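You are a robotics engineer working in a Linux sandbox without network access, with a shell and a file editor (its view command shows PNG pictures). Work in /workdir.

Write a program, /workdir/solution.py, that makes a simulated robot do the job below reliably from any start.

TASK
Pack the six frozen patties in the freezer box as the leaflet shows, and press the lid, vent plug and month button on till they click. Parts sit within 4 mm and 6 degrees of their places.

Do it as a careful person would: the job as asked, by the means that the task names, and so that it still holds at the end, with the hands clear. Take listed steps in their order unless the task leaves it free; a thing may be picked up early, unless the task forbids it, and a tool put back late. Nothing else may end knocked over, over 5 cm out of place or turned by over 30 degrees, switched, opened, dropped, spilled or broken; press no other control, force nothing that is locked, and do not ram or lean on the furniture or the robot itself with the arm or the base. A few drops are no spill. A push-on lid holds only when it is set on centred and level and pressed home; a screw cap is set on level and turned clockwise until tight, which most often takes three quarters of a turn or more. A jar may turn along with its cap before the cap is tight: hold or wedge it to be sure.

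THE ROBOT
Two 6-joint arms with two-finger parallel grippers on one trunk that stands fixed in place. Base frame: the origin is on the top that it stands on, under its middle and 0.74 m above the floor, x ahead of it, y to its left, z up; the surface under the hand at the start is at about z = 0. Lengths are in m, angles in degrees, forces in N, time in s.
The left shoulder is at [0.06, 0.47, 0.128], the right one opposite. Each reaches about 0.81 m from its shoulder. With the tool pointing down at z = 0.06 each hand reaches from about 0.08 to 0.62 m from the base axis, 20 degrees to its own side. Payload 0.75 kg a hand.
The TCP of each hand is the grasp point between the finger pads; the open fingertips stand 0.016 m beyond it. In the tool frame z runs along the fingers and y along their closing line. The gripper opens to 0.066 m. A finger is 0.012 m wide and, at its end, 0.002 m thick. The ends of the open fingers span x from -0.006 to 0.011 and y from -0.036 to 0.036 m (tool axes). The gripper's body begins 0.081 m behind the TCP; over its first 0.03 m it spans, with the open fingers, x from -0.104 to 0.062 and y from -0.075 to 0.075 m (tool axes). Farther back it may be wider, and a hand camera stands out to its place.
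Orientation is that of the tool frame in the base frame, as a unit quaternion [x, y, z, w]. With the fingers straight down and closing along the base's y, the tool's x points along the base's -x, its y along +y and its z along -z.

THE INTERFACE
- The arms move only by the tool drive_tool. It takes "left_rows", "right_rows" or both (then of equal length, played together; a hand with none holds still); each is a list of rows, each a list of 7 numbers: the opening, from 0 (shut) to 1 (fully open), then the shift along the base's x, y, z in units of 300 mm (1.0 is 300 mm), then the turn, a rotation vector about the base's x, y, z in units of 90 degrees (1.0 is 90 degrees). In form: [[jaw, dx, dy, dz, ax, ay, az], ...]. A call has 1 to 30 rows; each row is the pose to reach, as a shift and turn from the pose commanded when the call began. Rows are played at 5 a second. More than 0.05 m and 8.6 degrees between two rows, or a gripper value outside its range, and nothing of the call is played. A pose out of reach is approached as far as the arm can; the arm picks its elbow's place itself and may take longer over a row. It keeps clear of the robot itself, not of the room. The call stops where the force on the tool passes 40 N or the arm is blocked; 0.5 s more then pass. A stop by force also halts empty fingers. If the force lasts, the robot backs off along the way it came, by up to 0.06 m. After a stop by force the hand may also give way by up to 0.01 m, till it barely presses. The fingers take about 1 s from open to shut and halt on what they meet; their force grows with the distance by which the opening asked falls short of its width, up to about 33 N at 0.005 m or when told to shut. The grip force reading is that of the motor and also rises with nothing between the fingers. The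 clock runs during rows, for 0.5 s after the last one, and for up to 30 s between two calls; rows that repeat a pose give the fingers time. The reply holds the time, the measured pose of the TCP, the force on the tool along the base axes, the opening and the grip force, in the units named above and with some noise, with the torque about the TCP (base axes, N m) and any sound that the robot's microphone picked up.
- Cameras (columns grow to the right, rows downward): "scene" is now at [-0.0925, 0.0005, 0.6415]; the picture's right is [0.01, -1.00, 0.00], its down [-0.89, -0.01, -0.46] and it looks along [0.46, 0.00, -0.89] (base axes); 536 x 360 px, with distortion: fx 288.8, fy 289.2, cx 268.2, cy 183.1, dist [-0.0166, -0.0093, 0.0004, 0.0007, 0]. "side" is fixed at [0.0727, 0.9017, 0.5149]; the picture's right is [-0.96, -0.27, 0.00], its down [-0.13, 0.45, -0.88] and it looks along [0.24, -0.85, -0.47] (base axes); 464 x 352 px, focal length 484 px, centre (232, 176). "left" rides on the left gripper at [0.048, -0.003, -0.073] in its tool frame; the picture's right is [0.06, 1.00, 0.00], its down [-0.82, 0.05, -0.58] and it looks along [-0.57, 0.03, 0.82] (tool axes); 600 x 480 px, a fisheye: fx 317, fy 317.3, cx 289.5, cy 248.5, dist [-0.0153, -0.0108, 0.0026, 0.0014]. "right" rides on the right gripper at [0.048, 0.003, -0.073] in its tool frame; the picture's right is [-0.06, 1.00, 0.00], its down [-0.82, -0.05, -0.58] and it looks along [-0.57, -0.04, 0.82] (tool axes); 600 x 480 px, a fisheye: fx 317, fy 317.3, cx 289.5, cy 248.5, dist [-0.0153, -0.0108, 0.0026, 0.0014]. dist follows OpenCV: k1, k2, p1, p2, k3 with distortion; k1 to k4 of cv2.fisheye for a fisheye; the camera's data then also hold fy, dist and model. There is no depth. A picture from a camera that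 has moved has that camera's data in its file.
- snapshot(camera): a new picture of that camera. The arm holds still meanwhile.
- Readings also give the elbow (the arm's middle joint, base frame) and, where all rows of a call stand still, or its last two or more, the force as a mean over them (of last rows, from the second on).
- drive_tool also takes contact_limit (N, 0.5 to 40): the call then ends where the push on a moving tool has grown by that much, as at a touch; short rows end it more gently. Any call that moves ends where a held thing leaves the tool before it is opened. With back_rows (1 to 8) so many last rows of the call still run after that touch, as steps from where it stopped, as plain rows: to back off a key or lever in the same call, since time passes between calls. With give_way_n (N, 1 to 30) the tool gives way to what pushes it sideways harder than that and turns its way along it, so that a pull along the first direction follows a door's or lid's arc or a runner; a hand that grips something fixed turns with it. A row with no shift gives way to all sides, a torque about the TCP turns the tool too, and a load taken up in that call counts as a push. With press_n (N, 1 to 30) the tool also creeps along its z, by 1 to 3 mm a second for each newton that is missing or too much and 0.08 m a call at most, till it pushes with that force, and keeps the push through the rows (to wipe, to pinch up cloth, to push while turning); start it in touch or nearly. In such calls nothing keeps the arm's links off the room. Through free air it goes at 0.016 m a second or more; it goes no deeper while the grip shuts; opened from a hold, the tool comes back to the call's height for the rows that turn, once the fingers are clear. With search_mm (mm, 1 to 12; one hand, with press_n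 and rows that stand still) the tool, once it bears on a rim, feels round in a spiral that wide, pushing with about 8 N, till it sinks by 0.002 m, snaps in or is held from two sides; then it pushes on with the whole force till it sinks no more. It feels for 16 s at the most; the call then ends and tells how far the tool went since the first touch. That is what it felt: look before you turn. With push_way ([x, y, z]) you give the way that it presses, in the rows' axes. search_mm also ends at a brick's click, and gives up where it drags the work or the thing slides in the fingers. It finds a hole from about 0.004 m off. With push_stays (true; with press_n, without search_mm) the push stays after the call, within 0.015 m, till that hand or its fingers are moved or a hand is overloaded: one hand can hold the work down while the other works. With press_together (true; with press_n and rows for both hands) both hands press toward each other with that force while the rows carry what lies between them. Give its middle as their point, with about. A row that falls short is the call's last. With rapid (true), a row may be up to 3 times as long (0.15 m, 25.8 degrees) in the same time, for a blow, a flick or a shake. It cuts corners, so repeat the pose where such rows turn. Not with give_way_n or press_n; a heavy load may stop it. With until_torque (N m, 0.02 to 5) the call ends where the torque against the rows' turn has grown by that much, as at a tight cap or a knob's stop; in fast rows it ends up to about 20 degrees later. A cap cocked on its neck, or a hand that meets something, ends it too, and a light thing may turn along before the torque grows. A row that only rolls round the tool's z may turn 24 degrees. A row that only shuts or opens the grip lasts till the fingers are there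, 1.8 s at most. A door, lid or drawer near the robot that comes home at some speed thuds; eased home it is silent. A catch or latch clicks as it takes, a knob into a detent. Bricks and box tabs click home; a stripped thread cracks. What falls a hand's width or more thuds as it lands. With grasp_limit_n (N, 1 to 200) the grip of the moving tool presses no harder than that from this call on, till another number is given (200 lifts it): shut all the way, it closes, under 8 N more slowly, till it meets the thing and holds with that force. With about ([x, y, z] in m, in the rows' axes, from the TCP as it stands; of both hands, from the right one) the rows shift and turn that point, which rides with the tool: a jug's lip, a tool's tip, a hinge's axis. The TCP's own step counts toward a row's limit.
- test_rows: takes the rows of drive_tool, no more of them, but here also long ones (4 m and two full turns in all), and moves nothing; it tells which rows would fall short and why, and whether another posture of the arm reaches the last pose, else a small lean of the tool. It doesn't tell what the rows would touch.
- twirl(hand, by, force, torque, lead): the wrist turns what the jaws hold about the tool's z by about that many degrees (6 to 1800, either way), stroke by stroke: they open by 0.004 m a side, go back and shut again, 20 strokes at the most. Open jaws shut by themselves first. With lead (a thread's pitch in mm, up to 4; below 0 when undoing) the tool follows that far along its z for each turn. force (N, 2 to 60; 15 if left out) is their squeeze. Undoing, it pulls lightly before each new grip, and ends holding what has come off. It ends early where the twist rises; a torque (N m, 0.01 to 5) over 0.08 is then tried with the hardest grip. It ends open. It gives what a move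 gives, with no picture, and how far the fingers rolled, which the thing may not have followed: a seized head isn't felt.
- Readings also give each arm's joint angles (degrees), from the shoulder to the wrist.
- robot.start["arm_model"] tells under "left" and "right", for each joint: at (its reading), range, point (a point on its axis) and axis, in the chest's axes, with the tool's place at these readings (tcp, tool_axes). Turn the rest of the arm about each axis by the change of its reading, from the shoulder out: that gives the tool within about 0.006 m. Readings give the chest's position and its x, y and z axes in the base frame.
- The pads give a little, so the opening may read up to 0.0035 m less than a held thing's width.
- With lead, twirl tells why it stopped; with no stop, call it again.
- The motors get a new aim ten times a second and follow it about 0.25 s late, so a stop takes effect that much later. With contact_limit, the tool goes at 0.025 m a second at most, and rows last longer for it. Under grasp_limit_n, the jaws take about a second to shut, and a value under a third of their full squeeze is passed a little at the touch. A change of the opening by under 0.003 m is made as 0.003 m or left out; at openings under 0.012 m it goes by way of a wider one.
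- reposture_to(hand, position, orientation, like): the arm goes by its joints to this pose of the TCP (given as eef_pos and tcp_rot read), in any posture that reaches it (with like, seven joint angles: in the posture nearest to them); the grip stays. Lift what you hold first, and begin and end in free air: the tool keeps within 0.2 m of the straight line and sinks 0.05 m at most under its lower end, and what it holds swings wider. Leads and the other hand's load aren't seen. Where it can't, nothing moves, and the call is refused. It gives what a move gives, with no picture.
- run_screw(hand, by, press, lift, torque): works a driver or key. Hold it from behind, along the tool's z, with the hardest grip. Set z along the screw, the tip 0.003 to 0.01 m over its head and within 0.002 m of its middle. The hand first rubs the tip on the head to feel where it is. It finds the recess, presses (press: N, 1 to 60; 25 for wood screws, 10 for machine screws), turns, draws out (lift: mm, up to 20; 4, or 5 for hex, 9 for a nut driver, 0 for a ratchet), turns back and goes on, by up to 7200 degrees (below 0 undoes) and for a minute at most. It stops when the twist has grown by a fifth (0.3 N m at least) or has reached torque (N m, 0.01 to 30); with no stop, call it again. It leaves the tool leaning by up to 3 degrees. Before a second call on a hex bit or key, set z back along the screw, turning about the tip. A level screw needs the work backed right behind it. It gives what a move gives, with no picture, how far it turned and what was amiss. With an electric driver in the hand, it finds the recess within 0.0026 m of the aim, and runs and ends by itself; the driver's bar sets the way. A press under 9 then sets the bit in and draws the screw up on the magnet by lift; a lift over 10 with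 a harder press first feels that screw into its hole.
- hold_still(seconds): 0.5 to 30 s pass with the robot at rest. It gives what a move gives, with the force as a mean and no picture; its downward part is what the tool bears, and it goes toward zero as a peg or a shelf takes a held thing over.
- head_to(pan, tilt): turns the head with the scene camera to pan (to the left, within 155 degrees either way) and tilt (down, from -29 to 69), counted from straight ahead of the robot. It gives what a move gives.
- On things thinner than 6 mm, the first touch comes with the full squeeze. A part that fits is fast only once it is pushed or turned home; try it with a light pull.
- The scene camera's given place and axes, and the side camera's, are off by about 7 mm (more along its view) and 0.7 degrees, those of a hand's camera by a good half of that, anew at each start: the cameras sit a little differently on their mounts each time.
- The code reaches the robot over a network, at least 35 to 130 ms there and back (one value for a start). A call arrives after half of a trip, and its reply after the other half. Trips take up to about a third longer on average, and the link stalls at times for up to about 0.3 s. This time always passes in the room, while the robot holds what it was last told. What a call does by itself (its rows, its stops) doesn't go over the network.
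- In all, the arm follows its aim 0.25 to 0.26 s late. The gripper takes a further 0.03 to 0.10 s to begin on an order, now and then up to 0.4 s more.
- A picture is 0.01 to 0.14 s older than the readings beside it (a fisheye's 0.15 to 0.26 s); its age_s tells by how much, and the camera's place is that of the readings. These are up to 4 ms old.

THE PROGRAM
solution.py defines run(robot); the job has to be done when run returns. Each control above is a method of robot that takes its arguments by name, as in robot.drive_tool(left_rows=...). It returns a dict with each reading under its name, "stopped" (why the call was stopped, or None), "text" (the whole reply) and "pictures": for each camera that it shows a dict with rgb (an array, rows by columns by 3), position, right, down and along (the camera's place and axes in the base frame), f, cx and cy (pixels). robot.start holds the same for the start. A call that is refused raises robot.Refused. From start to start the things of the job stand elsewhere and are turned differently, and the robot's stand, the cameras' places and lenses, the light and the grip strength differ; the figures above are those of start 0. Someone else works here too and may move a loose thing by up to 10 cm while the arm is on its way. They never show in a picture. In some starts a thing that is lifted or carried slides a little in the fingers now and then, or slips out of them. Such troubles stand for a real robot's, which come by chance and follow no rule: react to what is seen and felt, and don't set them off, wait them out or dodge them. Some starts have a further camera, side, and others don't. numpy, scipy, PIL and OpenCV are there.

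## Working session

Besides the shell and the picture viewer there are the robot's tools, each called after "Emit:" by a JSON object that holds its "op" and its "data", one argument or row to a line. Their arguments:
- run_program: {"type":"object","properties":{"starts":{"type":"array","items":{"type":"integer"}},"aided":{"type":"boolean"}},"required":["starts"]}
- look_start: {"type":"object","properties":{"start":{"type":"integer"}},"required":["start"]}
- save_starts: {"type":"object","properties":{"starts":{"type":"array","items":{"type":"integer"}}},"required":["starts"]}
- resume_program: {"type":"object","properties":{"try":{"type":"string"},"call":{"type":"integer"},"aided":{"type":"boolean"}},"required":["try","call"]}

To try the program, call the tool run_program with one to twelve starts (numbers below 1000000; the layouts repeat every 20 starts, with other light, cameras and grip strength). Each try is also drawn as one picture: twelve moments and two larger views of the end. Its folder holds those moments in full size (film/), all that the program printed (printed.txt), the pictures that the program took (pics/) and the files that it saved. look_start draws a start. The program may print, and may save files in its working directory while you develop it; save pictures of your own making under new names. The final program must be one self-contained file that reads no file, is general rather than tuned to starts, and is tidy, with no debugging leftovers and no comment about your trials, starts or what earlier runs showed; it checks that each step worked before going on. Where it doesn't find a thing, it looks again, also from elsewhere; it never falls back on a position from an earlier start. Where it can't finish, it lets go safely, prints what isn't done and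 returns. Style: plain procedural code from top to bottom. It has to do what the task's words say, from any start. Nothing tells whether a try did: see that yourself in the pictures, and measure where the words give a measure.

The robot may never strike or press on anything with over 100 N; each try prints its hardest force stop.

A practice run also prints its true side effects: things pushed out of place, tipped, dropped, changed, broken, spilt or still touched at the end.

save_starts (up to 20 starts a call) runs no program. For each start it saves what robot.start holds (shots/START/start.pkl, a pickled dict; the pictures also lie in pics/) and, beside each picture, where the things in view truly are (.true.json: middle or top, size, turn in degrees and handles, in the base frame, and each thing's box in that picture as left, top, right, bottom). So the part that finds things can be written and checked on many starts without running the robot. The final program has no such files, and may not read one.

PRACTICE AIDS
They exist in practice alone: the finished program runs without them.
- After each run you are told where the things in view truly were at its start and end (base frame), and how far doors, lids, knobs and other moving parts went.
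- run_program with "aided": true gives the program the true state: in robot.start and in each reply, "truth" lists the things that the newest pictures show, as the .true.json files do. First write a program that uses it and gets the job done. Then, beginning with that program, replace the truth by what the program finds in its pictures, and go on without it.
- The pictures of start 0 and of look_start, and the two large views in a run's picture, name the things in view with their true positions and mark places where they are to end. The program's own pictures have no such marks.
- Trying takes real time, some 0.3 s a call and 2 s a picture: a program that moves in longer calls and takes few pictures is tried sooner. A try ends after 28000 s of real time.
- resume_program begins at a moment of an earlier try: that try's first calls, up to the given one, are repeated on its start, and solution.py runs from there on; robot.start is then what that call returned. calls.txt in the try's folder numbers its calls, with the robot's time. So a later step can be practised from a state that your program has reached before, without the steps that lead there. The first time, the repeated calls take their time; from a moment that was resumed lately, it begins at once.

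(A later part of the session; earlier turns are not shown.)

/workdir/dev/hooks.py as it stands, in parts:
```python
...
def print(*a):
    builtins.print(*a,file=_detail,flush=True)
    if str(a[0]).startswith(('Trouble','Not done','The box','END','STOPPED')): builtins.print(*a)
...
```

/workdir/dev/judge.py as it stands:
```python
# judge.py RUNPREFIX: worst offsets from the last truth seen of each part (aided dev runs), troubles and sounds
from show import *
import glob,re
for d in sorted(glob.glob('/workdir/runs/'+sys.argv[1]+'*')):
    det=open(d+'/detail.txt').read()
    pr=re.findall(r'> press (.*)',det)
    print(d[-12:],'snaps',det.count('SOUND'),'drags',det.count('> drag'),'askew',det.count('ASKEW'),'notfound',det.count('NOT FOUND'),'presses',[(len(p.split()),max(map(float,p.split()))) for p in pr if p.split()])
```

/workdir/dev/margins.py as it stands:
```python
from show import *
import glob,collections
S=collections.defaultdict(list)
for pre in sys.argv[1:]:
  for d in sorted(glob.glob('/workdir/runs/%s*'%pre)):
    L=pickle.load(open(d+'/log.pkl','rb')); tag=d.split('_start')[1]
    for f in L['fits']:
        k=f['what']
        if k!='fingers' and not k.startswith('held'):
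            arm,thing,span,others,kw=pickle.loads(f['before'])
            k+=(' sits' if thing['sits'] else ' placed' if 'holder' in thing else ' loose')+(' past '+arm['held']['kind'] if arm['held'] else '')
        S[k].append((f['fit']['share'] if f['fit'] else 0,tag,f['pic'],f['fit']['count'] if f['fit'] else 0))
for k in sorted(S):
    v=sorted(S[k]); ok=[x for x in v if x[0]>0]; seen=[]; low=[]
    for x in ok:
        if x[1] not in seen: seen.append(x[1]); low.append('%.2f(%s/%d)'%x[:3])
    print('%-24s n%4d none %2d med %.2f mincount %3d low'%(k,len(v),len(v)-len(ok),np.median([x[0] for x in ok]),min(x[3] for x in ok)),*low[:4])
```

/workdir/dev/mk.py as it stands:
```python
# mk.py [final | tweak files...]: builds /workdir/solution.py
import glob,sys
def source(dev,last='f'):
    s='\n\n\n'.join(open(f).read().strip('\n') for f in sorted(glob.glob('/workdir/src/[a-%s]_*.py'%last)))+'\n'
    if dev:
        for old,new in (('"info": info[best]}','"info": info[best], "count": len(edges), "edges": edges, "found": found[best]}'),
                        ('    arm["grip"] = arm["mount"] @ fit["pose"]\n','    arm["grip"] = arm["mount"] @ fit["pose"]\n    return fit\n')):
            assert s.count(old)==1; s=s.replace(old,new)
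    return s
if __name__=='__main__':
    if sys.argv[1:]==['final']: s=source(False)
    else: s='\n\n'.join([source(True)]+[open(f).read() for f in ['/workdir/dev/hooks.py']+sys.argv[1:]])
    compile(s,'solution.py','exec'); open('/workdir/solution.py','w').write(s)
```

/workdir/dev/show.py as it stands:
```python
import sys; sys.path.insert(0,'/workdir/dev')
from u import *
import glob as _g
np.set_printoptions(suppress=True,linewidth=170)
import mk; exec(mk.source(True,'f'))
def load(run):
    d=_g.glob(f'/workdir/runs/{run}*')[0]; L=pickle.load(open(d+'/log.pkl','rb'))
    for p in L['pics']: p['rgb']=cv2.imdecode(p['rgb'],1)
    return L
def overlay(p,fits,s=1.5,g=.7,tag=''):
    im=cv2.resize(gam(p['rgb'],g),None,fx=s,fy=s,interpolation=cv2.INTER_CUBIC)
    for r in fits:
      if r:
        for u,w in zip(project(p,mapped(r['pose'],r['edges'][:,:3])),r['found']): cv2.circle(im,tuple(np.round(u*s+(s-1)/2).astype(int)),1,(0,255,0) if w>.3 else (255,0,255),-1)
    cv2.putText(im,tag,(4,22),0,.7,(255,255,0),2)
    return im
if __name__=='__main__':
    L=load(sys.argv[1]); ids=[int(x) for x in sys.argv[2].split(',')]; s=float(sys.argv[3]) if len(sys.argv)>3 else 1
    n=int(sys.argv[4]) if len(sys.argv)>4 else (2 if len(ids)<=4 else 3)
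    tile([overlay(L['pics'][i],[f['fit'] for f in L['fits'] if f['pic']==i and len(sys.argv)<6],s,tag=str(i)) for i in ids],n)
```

```bash
cd /workdir/dev; cat > chk.py <<'EOF'
# chk.py < lines "start  box x y yaw | rack x y yaw  patty x y  patty x y | (three times) | lid x y yaw  plug x y  button x y" in mm
import sys,numpy as np
for line in sys.stdin:
    P=[list(map(float,p.split())) for p in line.split('|')]
    if len(P)<5: continue
    s,bx,by,ba=P[0]; b=np.array([bx,by]); u=lambda a:np.array([np.cos(np.radians(a)),np.sin(np.radians(a))])
    off=lambda p,c,a,r:min(np.linalg.norm(p-c-k*r*u(a)) for k in (1,-1)); turn=lambda a:abs((a-ba+90)%180-90)
    R=[(np.array(p[:2]),p[2],np.array(p[3:]).reshape(-1,2)) for p in P[1:4]]; l=P[4]
    print('%d rack %.1f mm %.0f deg | patty to ring %.1f, to box %.1f | lid %.1f mm %.0f deg | caps %.1f'%(s,max(np.linalg.norm(r[0]-b) for r in R),max(turn(r[1]) for r in R),
      max(off(p,r[0],r[1],43.5) for r in R for p in r[2]),max(off(p,b,ba,43.5) for r in R for p in r[2]),np.linalg.norm(l[:2]-b),turn(l[2]),max(off(np.array(p),np.array(l[:2]),l[2],54.4) for p in (l[3:5],l[5:7]))))
EOF
python3 chk.py <<'EOF'
1023 190 37 -1|191 38 179 147 40 234 37|189 37 179 146 38 233 37|191 37 -1 234 36 147 36|190 37 -1 136 39 244 36
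1024 197 18 -179|198 17 -179 153 18 240 18|198 19 -179 153 18 241 18|197 18 1 242 19 154 16|197 18 1 143 17 251 19
1025 175 33 178|175 33 178 130 33 217 30|175 34 178 131 36 218 35|175 33 -2 218 31 132 36|175 33 -2 121 35 229 31
1026 204 -2 -179|203 -3 -179 160 -3 248 -2|203 -2 -179 161 -2 246 -1|205 -1 1 247 -2 160 -3|204 -2 1 150 -3 258 -1
1027 217 -1 -177|217 -1 -177 174 -2 260 1|216 -2 -177 173 -4 259 2|217 0 3 261 2 174 -3|217 -1 3 163 -4 271 2
1028 290 -7 -13|290 -7 167 246 3 331 -16|290 -7 167 248 4 332 -14|289 -5 -13 332 -16 248 4|290 -7 -13 237 5 342 -19
1029 187 45 178|186 45 179 141 45 229 44|186 46 178 142 46 230 43|187 43 -2 230 42 142 45|187 45 -2 133 46 241 43
1030 198 1 5|197 0 -175 152 -1 241 5|197 0 -175 154 -3 241 5|198 2 5 241 5 155 -4|198 1 5 144 -4 252 6
1031 234 2 1|234 2 -179 191 2 279 5|235 3 -179 192 2 278 4|235 3 1 278 4 191 1|234 2 1 180 1 288 3
1032 210 -8 -179|211 -9 -179 168 -8 253 -8|210 -8 -180 167 -9 253 -9|211 -7 1 254 -7 167 -8|210 -8 0 156 -9 264 -8
EOF
python3 judge.py 025; python3 margins.py 025 | cut -c1-125; grep -B2 -A7 STOPPED ../runs/025_start1023/detail.txt | grep -E "STOPPED|grasp|held|survey l|deliver|askew|ASKEW" | cut -c1-140
```

```text
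1023 rack 1.4 mm 0 deg | patty to ring 1.8, to box 2.3 | lid 0.0 mm 0 deg | caps 1.1
1024 rack 1.4 mm 0 deg | patty to ring 2.3, to box 1.5 | lid 0.0 mm 0 deg | caps 0.4
1025 rack 1.0 mm 0 deg | patty to ring 2.6, to box 3.5 | lid 0.0 mm 0 deg | caps 0.4
1026 rack 1.4 mm 0 deg | patty to ring 2.3, to box 1.5 | lid 0.0 mm 0 deg | caps 0.4
1027 rack 1.4 mm 0 deg | patty to ring 1.8, to box 1.6 | lid 0.0 mm 0 deg | caps 0.4
1028 rack 2.2 mm 0 deg | patty to ring 2.8, to box 2.8 | lid 0.0 mm 0 deg | caps 1.0
1029 rack 2.0 mm 1 deg | patty to ring 1.7, to box 2.9 | lid 0.0 mm 0 deg | caps 1.0
1030 rack 1.4 mm 0 deg | patty to ring 3.3, to box 3.2 | lid 0.0 mm 0 deg | caps 0.3
1031 rack 1.4 mm 0 deg | patty to ring 2.7, to box 2.7 | lid 0.0 mm 0 deg | caps 0.4
1032 rack 1.4 mm 1 deg | patty to ring 1.8, to box 1.8 | lid 0.0 mm 1 deg | caps 1.1
25_start1023 snaps 5 drags 3 askew 0 notfound 0 presses [(16, 25.0), (9, 26.0), (17, 28.0)]
25_start1024 snaps 3 drags 3 askew 0 notfound 0 presses [(13, 24.0), (13, 27.0), (13, 23.0)]
25_start1025 snaps 3 drags 0 askew 0 notfound 2 presses [(13, 24.0), (11, 26.0), (16, 23.0)]
25_start1026 snaps 3 drags 1 askew 0 notfound 2 presses [(12, 23.0), (10, 23.0), (12, 25.0)]
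25_start1027 snaps 3 drags 2 askew 0 notfound 0 presses [(16, 23.0), (12, 25.0), (16, 28.0)]
25_start1028 snaps 3 drags 2 askew 0 notfound 2 presses [(16, 28.0), (14, 24.0), (17, 28.0)]
25_start1029 snaps 3 drags 1 askew 0 notfound 0 presses [(14, 24.0), (11, 29.0), (18, 26.0)]
25_start1030 snaps 3 drags 3 askew 0 notfound 2 presses [(14, 25.0), (12, 25.0), (13, 24.0)]
25_start1031 snaps 3 drags 0 askew 0 notfound 0 presses [(14, 26.0), (13, 27.0), (12, 23.0)]
25_start1032 snaps 3 drags 0 askew 0 notfound 2 presses [(13, 25.0), (12, 26.0), (19, 24.0)]
box sits                 n 122 none  0 med 0.95 mincount 119 low 0.64(1023/58) 0.76(1028/10) 0.78(1030/62) 0.80(1026/60)
box sits past lid        n  20 none  0 med 0.56 mincount  47 low 0.51(1029/78) 0.52(1026/79) 0.52(1030/86) 0.54(1028/83)
box sits past rack       n  60 none  0 med 1.00 mincount  62 low 0.76(1030/60) 0.82(1026/58) 0.89(1029/57) 0.90(1031/56)
button loose             n  20 none  0 med 0.77 mincount 133 low 0.64(1029/90) 0.72(1031/89) 0.76(1026/96) 0.76(1023/108)
button placed            n  10 none  0 med 0.72 mincount 133 low 0.69(1031/95) 0.69(1024/98) 0.70(1026/102) 0.70(1027/98)
fingers                  n  20 none  0 med 1.00 mincount 114 low 0.93(1032/0) 0.94(1029/0) 0.94(1031/0) 0.96(1023/0)
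held button              n  40 none  0 med 0.79 mincount 111 low 0.71(1029/93) 0.76(1026/99) 0.76(1030/102) 0.77(1024/94)
held lid                 n  40 none  0 med 1.00 mincount  78 low 0.99(1029/77) 0.99(1031/76) 1.00(1023/94) 1.00(1024/79)
held patty               n 242 none  0 med 1.00 mincount  47 low 0.86(1030/70) 0.90(1026/63) 0.92(1027/47) 0.92(1029/69)
held plug                n  40 none  0 med 0.78 mincount  90 low 0.68(1025/92) 0.72(1023/104) 0.72(1027/87) 0.75(1024/88)
held rack                n 120 none  0 med 0.67 mincount 108 low 0.50(1030/60) 0.52(1027/56) 0.53(1032/61) 0.53(1026/57)
lid loose                n  20 none  0 med 1.00 mincount 120 low 0.99(1025/80) 1.00(1023/92) 1.00(1024/77) 1.00(1026/76)
lid sits                 n  41 none  0 med 1.00 mincount 135 low 0.94(1032/94) 0.94(1024/91) 0.94(1030/97) 0.95(1031/88)
lid sits past button     n  20 none  0 med 1.00 mincount  92 low 0.99(1030/101) 1.00(1023/110) 1.00(1024/95) 1.00(1025/98)
lid sits past plug       n  20 none  0 med 1.00 mincount 103 low 1.00(1023/102) 1.00(1024/87) 1.00(1025/90) 1.00(1026/91)
patty loose              n 130 none  4 med 1.00 mincount  60 low 0.93(1028/42) 0.93(1032/22) 0.95(1024/37) 0.95(1025/37)
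patty placed             n  75 none  0 med 1.00 mincount  60 low 0.92(1031/65) 0.95(1024/50) 0.97(1023/83) 0.97(1028/71)
plug loose               n  23 none  2 med 0.77 mincount 120 low 0.59(1032/87) 0.61(1028/87) 0.66(1025/88) 0.74(1024/84)
plug placed              n  10 none  0 med 0.58 mincount 136 low 0.47(1025/93) 0.52(1026/94) 0.53(1028/93) 0.56(1027/90)
rack loose               n  68 none  4 med 0.79 mincount 154 low 0.75(1030/57) 0.75(1026/8) 0.75(1029/53) 0.76(1027/31)
rack placed              n  30 none  0 med 0.77 mincount 219 low 0.70(1028/64) 0.72(1026/60) 0.73(1029/59) 0.74(1025/35)
rack sits                n  75 none  0 med 0.78 mincount 135 low 0.61(1028/25) 0.69(1030/74) 0.72(1026/67) 0.72(1029/66)
rack sits past patty     n 120 none  0 med 0.77 mincount  93 low 0.65(1025/17) 0.69(1030/26) 0.70(1026/65) 0.71(1028/69)
   > grasp rack left yaw 1 wrist -6 lean -0 room 0.114 opening 0.0071 
STOPPED [131.4, 53] stopped in row 6 (left hand): the held thing left the tool; the commanded pose is now the measured one
   > survey leaflet [0.509 0.172] lid[ 433 -205] rack[ 293 -213] rack[290 515] rack[433 520] patty[235 -75] patty[338 -73] patty[438 380] pa
===== deliver [155.5, 63] ('rack', [0.29, 0.515])
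   > grasp patty left yaw -80 wrist -48 lean 0 room 0.053 opening 0.0527 
  [20] held patty 1.00 n49 at [ 3.5  0.  24.9] change [ 0.7  0.  -1.  -0.  -0.   0. ]
STOPPED [289.4, 132] stopped in row 14 (left hand): the held thing left the tool; the commanded pose is now the measured one
   > survey leaflet [0.508 0.174] lid[ 433 -205] rack[ 293 -213] rack[433 520] patty[235 -75] patty[333 377] patty[338 -73] patty[218 220] p
===== deliver [311.3, 140] ('patty', [0.218, 0.22])
   > grasp patty right yaw 90 wrist 24 lean 0 room 0.131 opening 0.0521 
  [56] held patty 1.00 n50 at [ 2.3  0.1 23.4] change [-0.5  0.1 -1.1 -0.  -0.1  0. ]
STOPPED [754.9, 380] stopped in row 6 (right hand): the held thing left the tool; the commanded pose is now the measured one
   > survey leaflet [0.511 0.174] lid[ 435 -205] rack[ 295 -213] patty[238 -75] patty[340 -73] patty[443 -70] plug[205 430] button[ 195 -260
```

```bash
cd /workdir && bash dev/b.sh final && wc -l solution.py && grep -n -i -E "open\(|pickle|np\.save|imwrite|truth|json|hook|debug|start [0-9]|trial|\bos\b|DEV" solution.py | head -40; python -c "import ast;ast.parse(open('solution.py').read());print('ok')"; cat dev/b.sh; cat dev/chk.py
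```

```text
1512 solution.py
ok
cd /workdir; python3 dev/mk.py "$@"
# chk.py < lines "start  box x y yaw | rack x y yaw  patty x y  patty x y | (three times) | lid x y yaw  plug x y  button x y" in mm
import sys,numpy as np
for line in sys.stdin:
    P=[list(map(float,p.split())) for p in line.split('|')]
    if len(P)<5: continue
    s,bx,by,ba=P[0]; b=np.array([bx,by]); u=lambda a:np.array([np.cos(np.radians(a)),np.sin(np.radians(a))])
    off=lambda p,c,a,r:min(np.linalg.norm(p-c-k*r*u(a)) for k in (1,-1)); turn=lambda a:abs((a-ba+90)%180-90)
    R=[(np.array(p[:2]),p[2],np.array(p[3:]).reshape(-1,2)) for p in P[1:4]]; l=P[4]
    print('%d rack %.1f mm %.0f deg | patty to ring %.1f, to box %.1f | lid %.1f mm %.0f deg | caps %.1f'%(s,max(np.linalg.norm(r[0]-b) for r in R),max(turn(r[1]) for r in R),
      max(off(p,r[0],r[1],43.5) for r in R for p in r[2]),max(off(p,b,ba,43.5) for r in R for p in r[2]),np.linalg.norm(l[:2]-b),turn(l[2]),max(off(np.array(p),np.array(l[:2]),l[2],54.4) for p in (l[3:5],l[5:7]))))
```

```bash
cd /workdir && sed -n 1,420p solution.py
```

```text
"""Packs three racks and six patties into the freezer box, and presses on lid, vent plug and month button.

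The head's camera finds the parts by colour and outline. A hand's camera then locates each part and its seat
exactly, by fitting a model of its edges, which also corrects the arm's readings. Every part is checked once it is
set in, by sight or by its click, and a step that goes wrong is tried again after a new look at the table.

Poses are 4 x 4 matrices, in the base frame unless told otherwise. Lengths are in metres.
"""

from itertools import product

import cv2
import numpy as np
from numpy.linalg import inv, norm
from scipy.spatial import ConvexHull
from scipy.spatial.transform import Rotation

# ---------------------------------------------------------------- poses

UP = np.array([0.0, 0.0, 1.0])
FINGERS_DOWN = np.diag([-1.0, 1.0, -1.0, 1.0])


def twist(d):
    """The pose with shift d[:3] and rotation vector d[3:]."""
    pose = np.eye(4)
    pose[:3, :3] = cv2.Rodrigues(np.array(d[3:6], float))[0]
    pose[:3, 3] = d[:3]
    return pose


def untwist(pose):
    return np.r_[pose[:3, 3], Rotation.from_matrix(pose[:3, :3]).as_rotvec()]


def frame(x=0.0, y=0.0, z=0.0, yaw=0.0):
    return twist([x, y, z, 0.0, 0.0, np.radians(yaw)])


def from_axes(axes, position):
    return twist(np.r_[position, Rotation.from_matrix(np.array(axes).T).as_rotvec()])


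def gap(goal, pose):
    """Shift and turn, in base axes, that take pose to goal."""
    turn = Rotation.from_matrix(goal[:3, :3] @ pose[:3, :3].T).as_rotvec()
    return np.r_[goal[:3, 3] - pose[:3, 3], turn]


def shifted(pose, d):
    """The pose shifted by d[:3] and turned by d[3:], both in base axes."""
    out = pose.copy()
    out[:3, 3] += d[:3]
    if len(d) > 3:
        out[:3, :3] = Rotation.from_rotvec(d[3:]).as_matrix() @ pose[:3, :3]
    return out


def lattice(xs, ys, zs=(0.0,)):
    """All points with these coordinates, indexed by x, y and z."""
    return np.stack(np.meshgrid(xs, ys, zs, indexing="ij"), -1)


def at_height(pose, z):
    return shifted(pose, [0, 0, z - pose[2, 3]])


def mapped(pose, points):
    return np.asarray(points) @ pose[:3, :3].T + pose[:3, 3]


def yaw_of(pose):
    """Turn about the vertical in degrees; holds for things and for the tool pointing down."""
    return np.degrees(np.arctan2(-pose[0, 1], pose[1, 1]))


def tilt_of(pose):
    return np.degrees(np.arccos(min(1.0, abs(pose[2, 2]))))


def levelled(pose):
    return frame(*pose[:3, 3], yaw_of(pose))


def wrapped(angle, period=360.0):
    return (angle + period / 2) % period - period / 2


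def apart(a, b):
    """Level distance between two poses."""
    return norm(a[:2, 3] - b[:2, 3])


# ---------------------------------------------------------------- cameras


def camera_pose(pic):
    return from_axes([pic["right"], pic["down"], pic["along"]], pic["position"])


def project(pic, points):
    """Pixels of points given in the camera's frame."""
    x, y, z = points[..., 0], points[..., 1], points[..., 2]
    k = pic.get("dist", np.zeros(5))
    if pic.get("model") == "fisheye":
        r = np.hypot(x, y) + 1e-12
        t = np.minimum(np.arctan2(r, z), 1.5)
        t2 = t * t
        scale = t * (1 + t2 * (k[0] + t2 * (k[1] + t2 * (k[2] + t2 * k[3])))) / r
        a, b = x * scale, y * scale
    else:
        a, b = x / np.maximum(z, 1e-3), y / np.maximum(z, 1e-3)
        r2 = np.minimum(a * a + b * b, 2.5)
        scale = 1 + r2 * (k[0] + r2 * (k[1] + r2 * k[4]))
        a, b = (a * scale + 2 * k[2] * a * b + k[3] * (r2 + 2 * a * a),
                b * scale + k[2] * (r2 + 2 * b * b) + 2 * k[3] * a * b)
    return np.stack([pic["f"] * a + pic["cx"], pic.get("fy", pic["f"]) * b + pic["cy"]], -1)


def in_picture(pic, uv, margin=4):
    rows, cols = pic["rgb"].shape[:2]
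    ok = (uv[..., 0] > margin) & (uv[..., 0] < cols - 1 - margin)
    ok &= (uv[..., 1] > margin) & (uv[..., 1] < rows - 1 - margin)
    if pic.get("model") == "fisheye":
        ok &= np.hypot(uv[..., 0] - pic["cx"], uv[..., 1] - pic["cy"]) < pic["f"]
    return ok


def sample(image, uv):
    """The image's values at a two-dimensional array of pixels."""
    uv = uv.astype(np.float32)
    return cv2.remap(image, uv[..., 0], uv[..., 1], cv2.INTER_LINEAR, borderMode=cv2.BORDER_REPLICATE)


def smooth(pic, sigma=0.7):
    key = ("smooth", sigma)
    if key not in pic:
        pic[key] = cv2.GaussianBlur(pic["rgb"].astype(np.float32), (0, 0), sigma)
    return pic[key]


# ---------------------------------------------------------------- solids that hide what lies behind them


def solid(points, grow=0.0):
    """The planes that bound the convex hull of the points."""
    planes = np.unique(np.round(ConvexHull(points).equations, 7), axis=0)
    planes[:, 3] -= grow
    return planes


def block(cx, cy, hx, hy, z0, z1, grow=0.0):
    return solid([[cx + a * hx, cy + b * hy, z] for a in (1, -1) for b in (1, -1) for z in (z0, z1)], grow)


def drum(cx, cy, radius, z0, z1, grow=0.0):
    turn = np.arange(16) * np.pi / 8
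    return solid([[cx + radius * np.cos(a), cy + radius * np.sin(a), z] for a in turn for z in (z0, z1)], grow)


def blocked(planes, eye, points, reach=1.0):
    """Whether the line from the eye, up to reach times the way to each point, meets the solid."""
    start = planes[:, :3] @ eye + planes[:, 3]
    rate = (points - eye) @ planes[:, :3].T
    t = -start / np.where(abs(rate) < 1e-12, 1e-12, rate)
    return np.maximum(np.where(rate < 0, t, 0).max(1), 0) < np.minimum(np.where(rate >= 0, t, 99).min(1), reach)


def hidden(covers, points):
    """Which points (camera frame) lie behind one of the covers, each a pose and its solids."""
    out = np.zeros(len(points), bool)
    for pose, solids in covers:
        back = inv(pose)
        local = mapped(back, points)
        for planes in solids:
            out |= blocked(planes, back[:3, 3], local)
    return out


def gripper_solids(opening):
    blade = [[0.008, 0, 0.016], [-0.0023, 0, 0.016], [0.008, 0.002, 0.016], [-0.0023, 0.002, 0.016],
             [-0.0207, 0.005, -0.035], [-0.0207, 0.02, -0.035], [0.0136, 0.0163, -0.015], [0.0136, 0, -0.015],
             [0.016, 0, -0.035], [0.016, 0.02, -0.035]]
    root = [[x, y, z] for y in (0.003, 0.023) for x, z in
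            [(0.016, -0.026), (0.027, -0.036), (0.029, -0.046), (0.024, -0.085), (-0.028, -0.085), (-0.028, -0.048),
             (-0.0207, -0.035)]]
    solids = [solid((np.array(part) + [0, opening / 2, 0]) * [1, side, 1], 0.0013)
              for part in (blade, root) for side in (1, -1)]
    return solids + [block(-0.041, 0, 0.069, 0.09, -0.12, -0.079)]


# ---------------------------------------------------------------- edge models
# An edge point is a row: place (3), the normals of the two faces that meet there (3 + 3), and its look.

WHITE, GROOVE, BLUE, SPOT, CLEAR, TOP, BLACK, GLINT, MEAT, RED, YELLOW, CHAMFER = range(12)
STEP, LINE, ANY = range(3)
# look: weights of red, green and blue; shape of the profile; judged by hue alone; an outline only;
# the contrast that counts half; scatter in pixels; roughness of the edge in metres
LOOKS = np.array([
    [0.0, 0.0, 1.0, STEP, 0, 1, 0.20, 0.5, 0],
    [-0.33, -0.33, -0.33, LINE, 0, 0, 0.03, 1.2, 0],
    [-1.0, 0.0, 1.0, STEP, 0, 1, 0.30, 0.5, 0],
    [1.0, 0.0, -1.0, STEP, 0, 0, 0.50, 0.4, 0],
    [-1.0, 0.0, 1.0, STEP, 1, 1, 0.07, 0.7, 0],
    [0.33, 0.33, 0.33, STEP, 0, 0, 0.08, 1.0, 0],
    [-0.33, -0.33, -0.33, STEP, 0, 0, 0.30, 0.5, 0],
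    [-1.0, 0.0, 1.0, LINE, 1, 0, 0.025, 0.7, 0],
    [0.0, 0.0, 0.0, ANY, 0, 1, 0.15, 0.8, 0.0007],
    [1.0, -1.0, 0.0, STEP, 0, 1, 0.20, 0.6, 0],
    [0.0, 1.0, -1.0, STEP, 0, 1, 0.20, 0.6, 0],
    [0.0, 0.0, 0.0, ANY, 0, 0, 0.09, 0.6, 0],
])


def line_edge(a, b, first, second, look, step=0.004, trim=0.003):
    a, b = np.array(a, float), np.array(b, float)
    length = norm(b - a)
    count = max(2, int((length - 2 * trim) / step + 1.41))
    share = np.linspace(trim / length, 1 - trim / length, count)[:, None]
    return np.c_[a + (b - a) * share, np.tile(np.r_[first, second, look], (count, 1))]


def square_edge(cx, cy, hx, hy, z, face, look, trim=0.003):
    sides = []
    for s in (1, -1):
        sides.append(line_edge([cx + s * hx, cy - hy, z], [cx + s * hx, cy + hy, z], face, [s, 0, 0], look, trim=trim))
        sides.append(line_edge([cx - hx, cy + s * hy, z], [cx + hx, cy + s * hy, z], face, [0, s, 0], look, trim=trim))
    return np.vstack(sides)


def upright_edges(cx, cy, hx, hy, z0, z1, look):
    edges = []
    for a, b in product((1, -1), (1, -1)):
        x, y = cx + a * hx, cy + b * hy
        edges.append(line_edge([x, y, z0], [x, y, z1], [a, 0, 0], [0, b, 0], look))
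    return np.vstack(edges)


def circle_edge(cx, cy, radius, z, face, look, count=36):
    turn = np.arange(count) * 2 * np.pi / count
    out = np.c_[np.cos(turn), np.sin(turn), np.zeros(count)]
    return np.c_[out * radius + [cx, cy, z], np.tile(face, (count, 1)), out, np.full(count, look)]


# Sizes of the parts. A rack's and a round part's origin is the middle of its underside,
# the box's the middle of its rim and the lid's the middle of its top face.
BOX_X, BOX_Y, BOX_HEIGHT, BOX_WALL, BOX_FLOOR = 0.086, 0.055, 0.073, 0.003, 0.004
RACK_X, RACK_Y, RACK_HEIGHT, RACK_PLATE = 0.0815, 0.0505, 0.022, 0.004
RING_X, RING_RADIUS = 0.0435, 0.0305
LID_X, LID_Y, LID_DEPTH, LID_HANDLE, LID_PLATE = 0.09, 0.059, 0.012, 0.017, 0.004
PEG_X = {"plug": -0.0544, "button": 0.0544}
SPOT_RADIUS = {"plug": 0.015, "button": 0.021}
RADIUS = {"patty": 0.0266, "plug": 0.012, "button": 0.018}
HEIGHT = {"patty": 0.016, "plug": 0.0145, "button": 0.0145}


def rack_model():
    edges = [square_edge(0, 0, RACK_X, RACK_Y, RACK_PLATE, UP, WHITE, 0.01),
             square_edge(0, 0, RACK_X, RACK_Y, 0, -UP, WHITE, 0.01),
             square_edge(0, 0, 0.0037, 0.0275, RACK_HEIGHT, UP, TOP, 0.002)]
    solids = [block(0, 0, 0.004, 0.028, 0, RACK_HEIGHT)]
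    for a in (1, -1):
        edges.append(circle_edge(a * RING_X, 0, RING_RADIUS, RACK_PLATE + 0.0005, UP, GROOVE))
        for b in (1, -1):
            post = (a * (RACK_X - 0.004), b * (RACK_Y - 0.004), 0.004, 0.004)
            edges.append(square_edge(*post, RACK_HEIGHT, UP, WHITE, 0.002))
            edges.append(upright_edges(*post, RACK_PLATE, RACK_HEIGHT, WHITE))
            solids.append(block(*post, 0, RACK_HEIGHT))
    return {"edges": np.vstack(edges), "solids": solids + [block(0, 0, RACK_X, RACK_Y, 0, RACK_PLATE)]}


def lid_model():
    edges = [square_edge(0, 0, LID_X, LID_Y, 0, UP, BLUE), square_edge(0, 0, LID_X, LID_Y, -LID_DEPTH, -UP, BLUE)]
    edges += [circle_edge(PEG_X[kind], 0, SPOT_RADIUS[kind], 0, UP, SPOT, 32) for kind in PEG_X]
    return {"edges": np.vstack(edges),
            "solids": [block(0, 0, 0.007, 0.025, 0, LID_HANDLE), block(0, 0, LID_X, LID_Y, -LID_DEPTH, 0)]}


def box_model():
    edges = [square_edge(0, 0, BOX_X, BOX_Y, 0, UP, CLEAR, 0.006),
             square_edge(0, 0, BOX_X, BOX_Y, -BOX_HEIGHT, -UP, CLEAR, 0.006),
             upright_edges(0, 0, BOX_X - 0.0006, BOX_Y - 0.0006, -BOX_HEIGHT, 0, CLEAR),
             square_edge(0, 0, BOX_X - 0.0012, BOX_Y - 0.0012, 0, UP, GLINT, 0.006)]
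    return {"edges": np.vstack(edges), "solids": []}


def patty_model():
    radius, top = RADIUS["patty"], HEIGHT["patty"] - 0.002
    edges = [circle_edge(0, 0, radius, top, UP, MEAT, 60), circle_edge(0, 0, radius, 0.002, -UP, MEAT, 60)]
    return {"edges": np.vstack(edges), "solids": [drum(0, 0, radius, 0.002, top)]}


def cap_model(kind, look):
    """A solid, chamfered top over a skirt that lets some light through."""
    radius, top = RADIUS[kind], HEIGHT[kind]
    shoulder = circle_edge(0, 0, radius, top - 0.0018, UP, CHAMFER, 40)
    edges = [circle_edge(0, 0, radius - 0.0015, top, UP, CHAMFER, 60), shoulder[:, [0, 1, 2, 6, 7, 8, 3, 4, 5, 9]],
             circle_edge(0, 0, radius, top - 0.0018, UP, look, 60), circle_edge(0, 0, radius, 0, -UP, look, 60)]
    return {"edges": np.vstack(edges), "solids": []}


def finger_model(opening):
    near, far = [0.008, 0, 0.016], [-0.0023, 0, 0.016]
    lines = [(near, far, [0, -1, 1]), (far, [-0.0207, 0.0051, -0.035], [-1, -1, 0]),
             ([0.008, 0.0008, 0.016], [0.0136, 0.0163, -0.015], [0, 1, 1])]
    edges = []
    for side in (1, -1):
        for a, b, out in lines:
            a, b = (np.array([a, b]) + [0, opening / 2, 0]) * [1, side, 1]
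            along = (b - a) / norm(b - a)
            face = np.cross(along, np.array(out) * [1, side, 1])
            out = np.cross(face, along)
            face *= np.sign(face @ ([0.048, 0, -0.073] - a))
            edges.append(line_edge(a, b, face / norm(face), out / norm(out), BLACK, 0.0016, 0.002))
    return {"edges": np.vstack(edges), "solids": []}


MODELS = {"box": box_model(), "rack": rack_model(), "lid": lid_model(), "patty": patty_model(),
          "plug": cap_model("plug", RED), "button": cap_model("button", YELLOW)}
COVERS = {kind: [drum(0, 0, RADIUS[kind], 0, HEIGHT[kind], 0.0015)] if kind in RADIUS
          else [planes - [0, 0, 0, 0.0015] for planes in MODELS[kind]["solids"]] for kind in MODELS}
LEAST_SHARE = {"box": 0.5, "rack": 0.45, "lid": 0.6, "patty": 0.75, "plug": 0.5, "button": 0.5}


# ---------------------------------------------------------------- fitting a model to a picture

# How far edges are sought (pixels), how loosely they are matched step by step (pixels), and from how many guesses.
FIT_STAGES = ((12, (4, 3, 3, 2, 2, 1.5, 1.2, 1.2), 48), (7, (1.5, 1.2, 1.0), 1), (7, (1.0, 1.0), 1))


def edges_in_view(pic, pose, model, covers):
    """The model's edge points that the camera sees when the thing has this pose in the camera's frame."""
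    edges = model["edges"]
    eye = inv(pose)[:3, 3]
    sight = eye - edges[:, :3]
    first, second = (sight * edges[:, 3:6]).sum(1) > 0, (sight * edges[:, 6:9]).sum(1) > 0
    outline = LOOKS[edges[:, 9].astype(int), 5] > 0
    facing = np.where(outline, first != second, first)
    edges, outline = edges[facing], outline[facing]
    ok = np.ones(len(edges), bool)
    beside = edges[:, :3] + 0.0006 * (edges[:, 3:6] + edges[:, 6:9])
    for planes in model["solids"]:
        ok &= ~blocked(planes, eye, beside, np.where(outline, 2.0, 1.0))
    points = mapped(pose, edges[:, :3])
    return edges[ok & ~hidden(covers, points) & in_picture(pic, project(pic, points))]


def edge_geometry(pic, pose, edges):
    """Pixels, outward normals, and how the pixels move with a small twist of the thing."""
    points, tiny = edges[:, :3], 1e-5
    uv = project(pic, mapped(pose, points))
    rate = np.stack([project(pic, mapped(pose, points + tiny * axis)) - uv for axis in np.eye(3)], -1) / tiny
    along = np.einsum("nij,nj->ni", rate, np.cross(edges[:, 3:6], edges[:, 6:9]))
    normal = np.c_[-along[:, 1], along[:, 0]] / (norm(along, axis=1)[:, None] + 1e-9)
    outward = edges[:, 3:6] * LOOKS[edges[:, 9].astype(int), 5:6] + edges[:, 6:9]
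    normal *= np.sign(np.einsum("ni,nij,nj->n", normal, rate, outward))[:, None]
    return uv, normal, np.concatenate([rate, np.cross(points[:, None, :], rate)], -1)


def contrast(inner, middle, outer, looks):
    """How strongly colours taken across an edge show the edge's look, in units of that look's contrast."""
    shape, hue = looks[..., 3], looks[..., 4] > 0
    level = np.maximum(inner.mean(-1), outer.mean(-1)) + 15
    a, m, b = ((c * looks[..., :3]).sum(-1) / np.where(hue, c.mean(-1) + 15, 1.0) for c in (inner, middle, outer))
    raw = np.where(shape == STEP, a - b, np.where(shape == LINE, m - np.maximum(a, b), norm(inner - outer, axis=-1)))
    return raw, np.maximum(raw / np.where(hue, 1.0, level) / looks[..., 6], 0)


def edge_peaks(pic, uv, normal, looks, reach):
    """For each edge point the likeliest places along its normal (pixels), and their weights."""
    steps = np.arange(-reach - 3, reach + 3.01, 0.5)
    along = np.c_[-normal[:, 1], normal[:, 0]][:, None]
    spots = uv[:, None] + steps[None, :, None] * normal[:, None]
    colours = sum(sample(smooth(pic), spots + k * along) for k in (-2.4, -0.8, 0.8, 2.4)) / 4
    centre = np.arange(6, len(steps) - 6)
    half = np.where(looks[:, 3] == LINE, 6, 3)[:, None]
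    rows = np.arange(len(uv))[:, None]
    inner, outer = colours[rows, centre - half], colours[rows, centre + half]
    raw, strength = contrast(inner, colours[:, centre], outer, looks[:, None])
    before, here, after = raw[:, :-2], raw[:, 1:-1], raw[:, 2:]
    weight = ((here >= before) & (here > after)) * (strength ** 2 / (1 + strength ** 2))[:, 1:-1]
    place = steps[centre[1:-1]] + 0.25 * np.clip((before - after) / np.minimum(before - 2 * here + after, -1e-9), -1, 1)
    best = np.argsort(-weight, axis=1)[:, :4]
    return place[rows, best], weight[rows, best]


def search_edges(pic, pose, model, covers, span, turn):
    """The best match on a grid of level shifts (up to span) and turns (up to turn degrees)."""
    edges = edges_in_view(pic, pose, model, covers)
    edges = edges[::len(edges) // 120 + 1]
    if len(edges) < 8:
        return pose
    looks = LOOKS[edges[:, 9].astype(int)]
    grid = np.arange(-span, span + 1e-9, max(0.0015, span / 14))
    shifts = lattice(grid, grid).reshape(-1, 1, 3)
    best_score, best_pose = -1.0, pose
    for yaw in np.linspace(-turn, turn, 2 * int(np.ceil(turn / 2)) + 1):
        turned = pose @ frame(yaw=yaw)
        normal = edge_geometry(pic, turned, edges)[1]
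        uv = project(pic, mapped(turned, edges[:, :3] + shifts))
        strength = contrast(*(sample(smooth(pic, 1.6), uv + k * normal) for k in (-4, 0, 4)), looks)[1]
        score = (strength ** 2 / (1 + strength ** 2)).mean(1)
        if score.max() > best_score:
            best_score, best_pose = score.max(), turned @ frame(*shifts[score.argmax(), 0])
    return best_pose


def fit_edges(pic, pose, model, covers, expected, cov):
    """Draws the model from pose onto the picture's edges, under a prior round the expected pose.

    Gives the pose in the camera's frame, the share of edge points that found their edge, and the
    information that the edges alone hold about the pose; None if too little shows.
    """
    prior = inv(cov)
    for reach, widths, starts in FIT_STAGES:
        edges = edges_in_view(pic, pose, model, covers)
        if len(edges) < 12:
            return None
        looks = LOOKS[edges[:, 9].astype(int)]
        uv, normal, rate = edge_geometry(pic, pose, edges)
```

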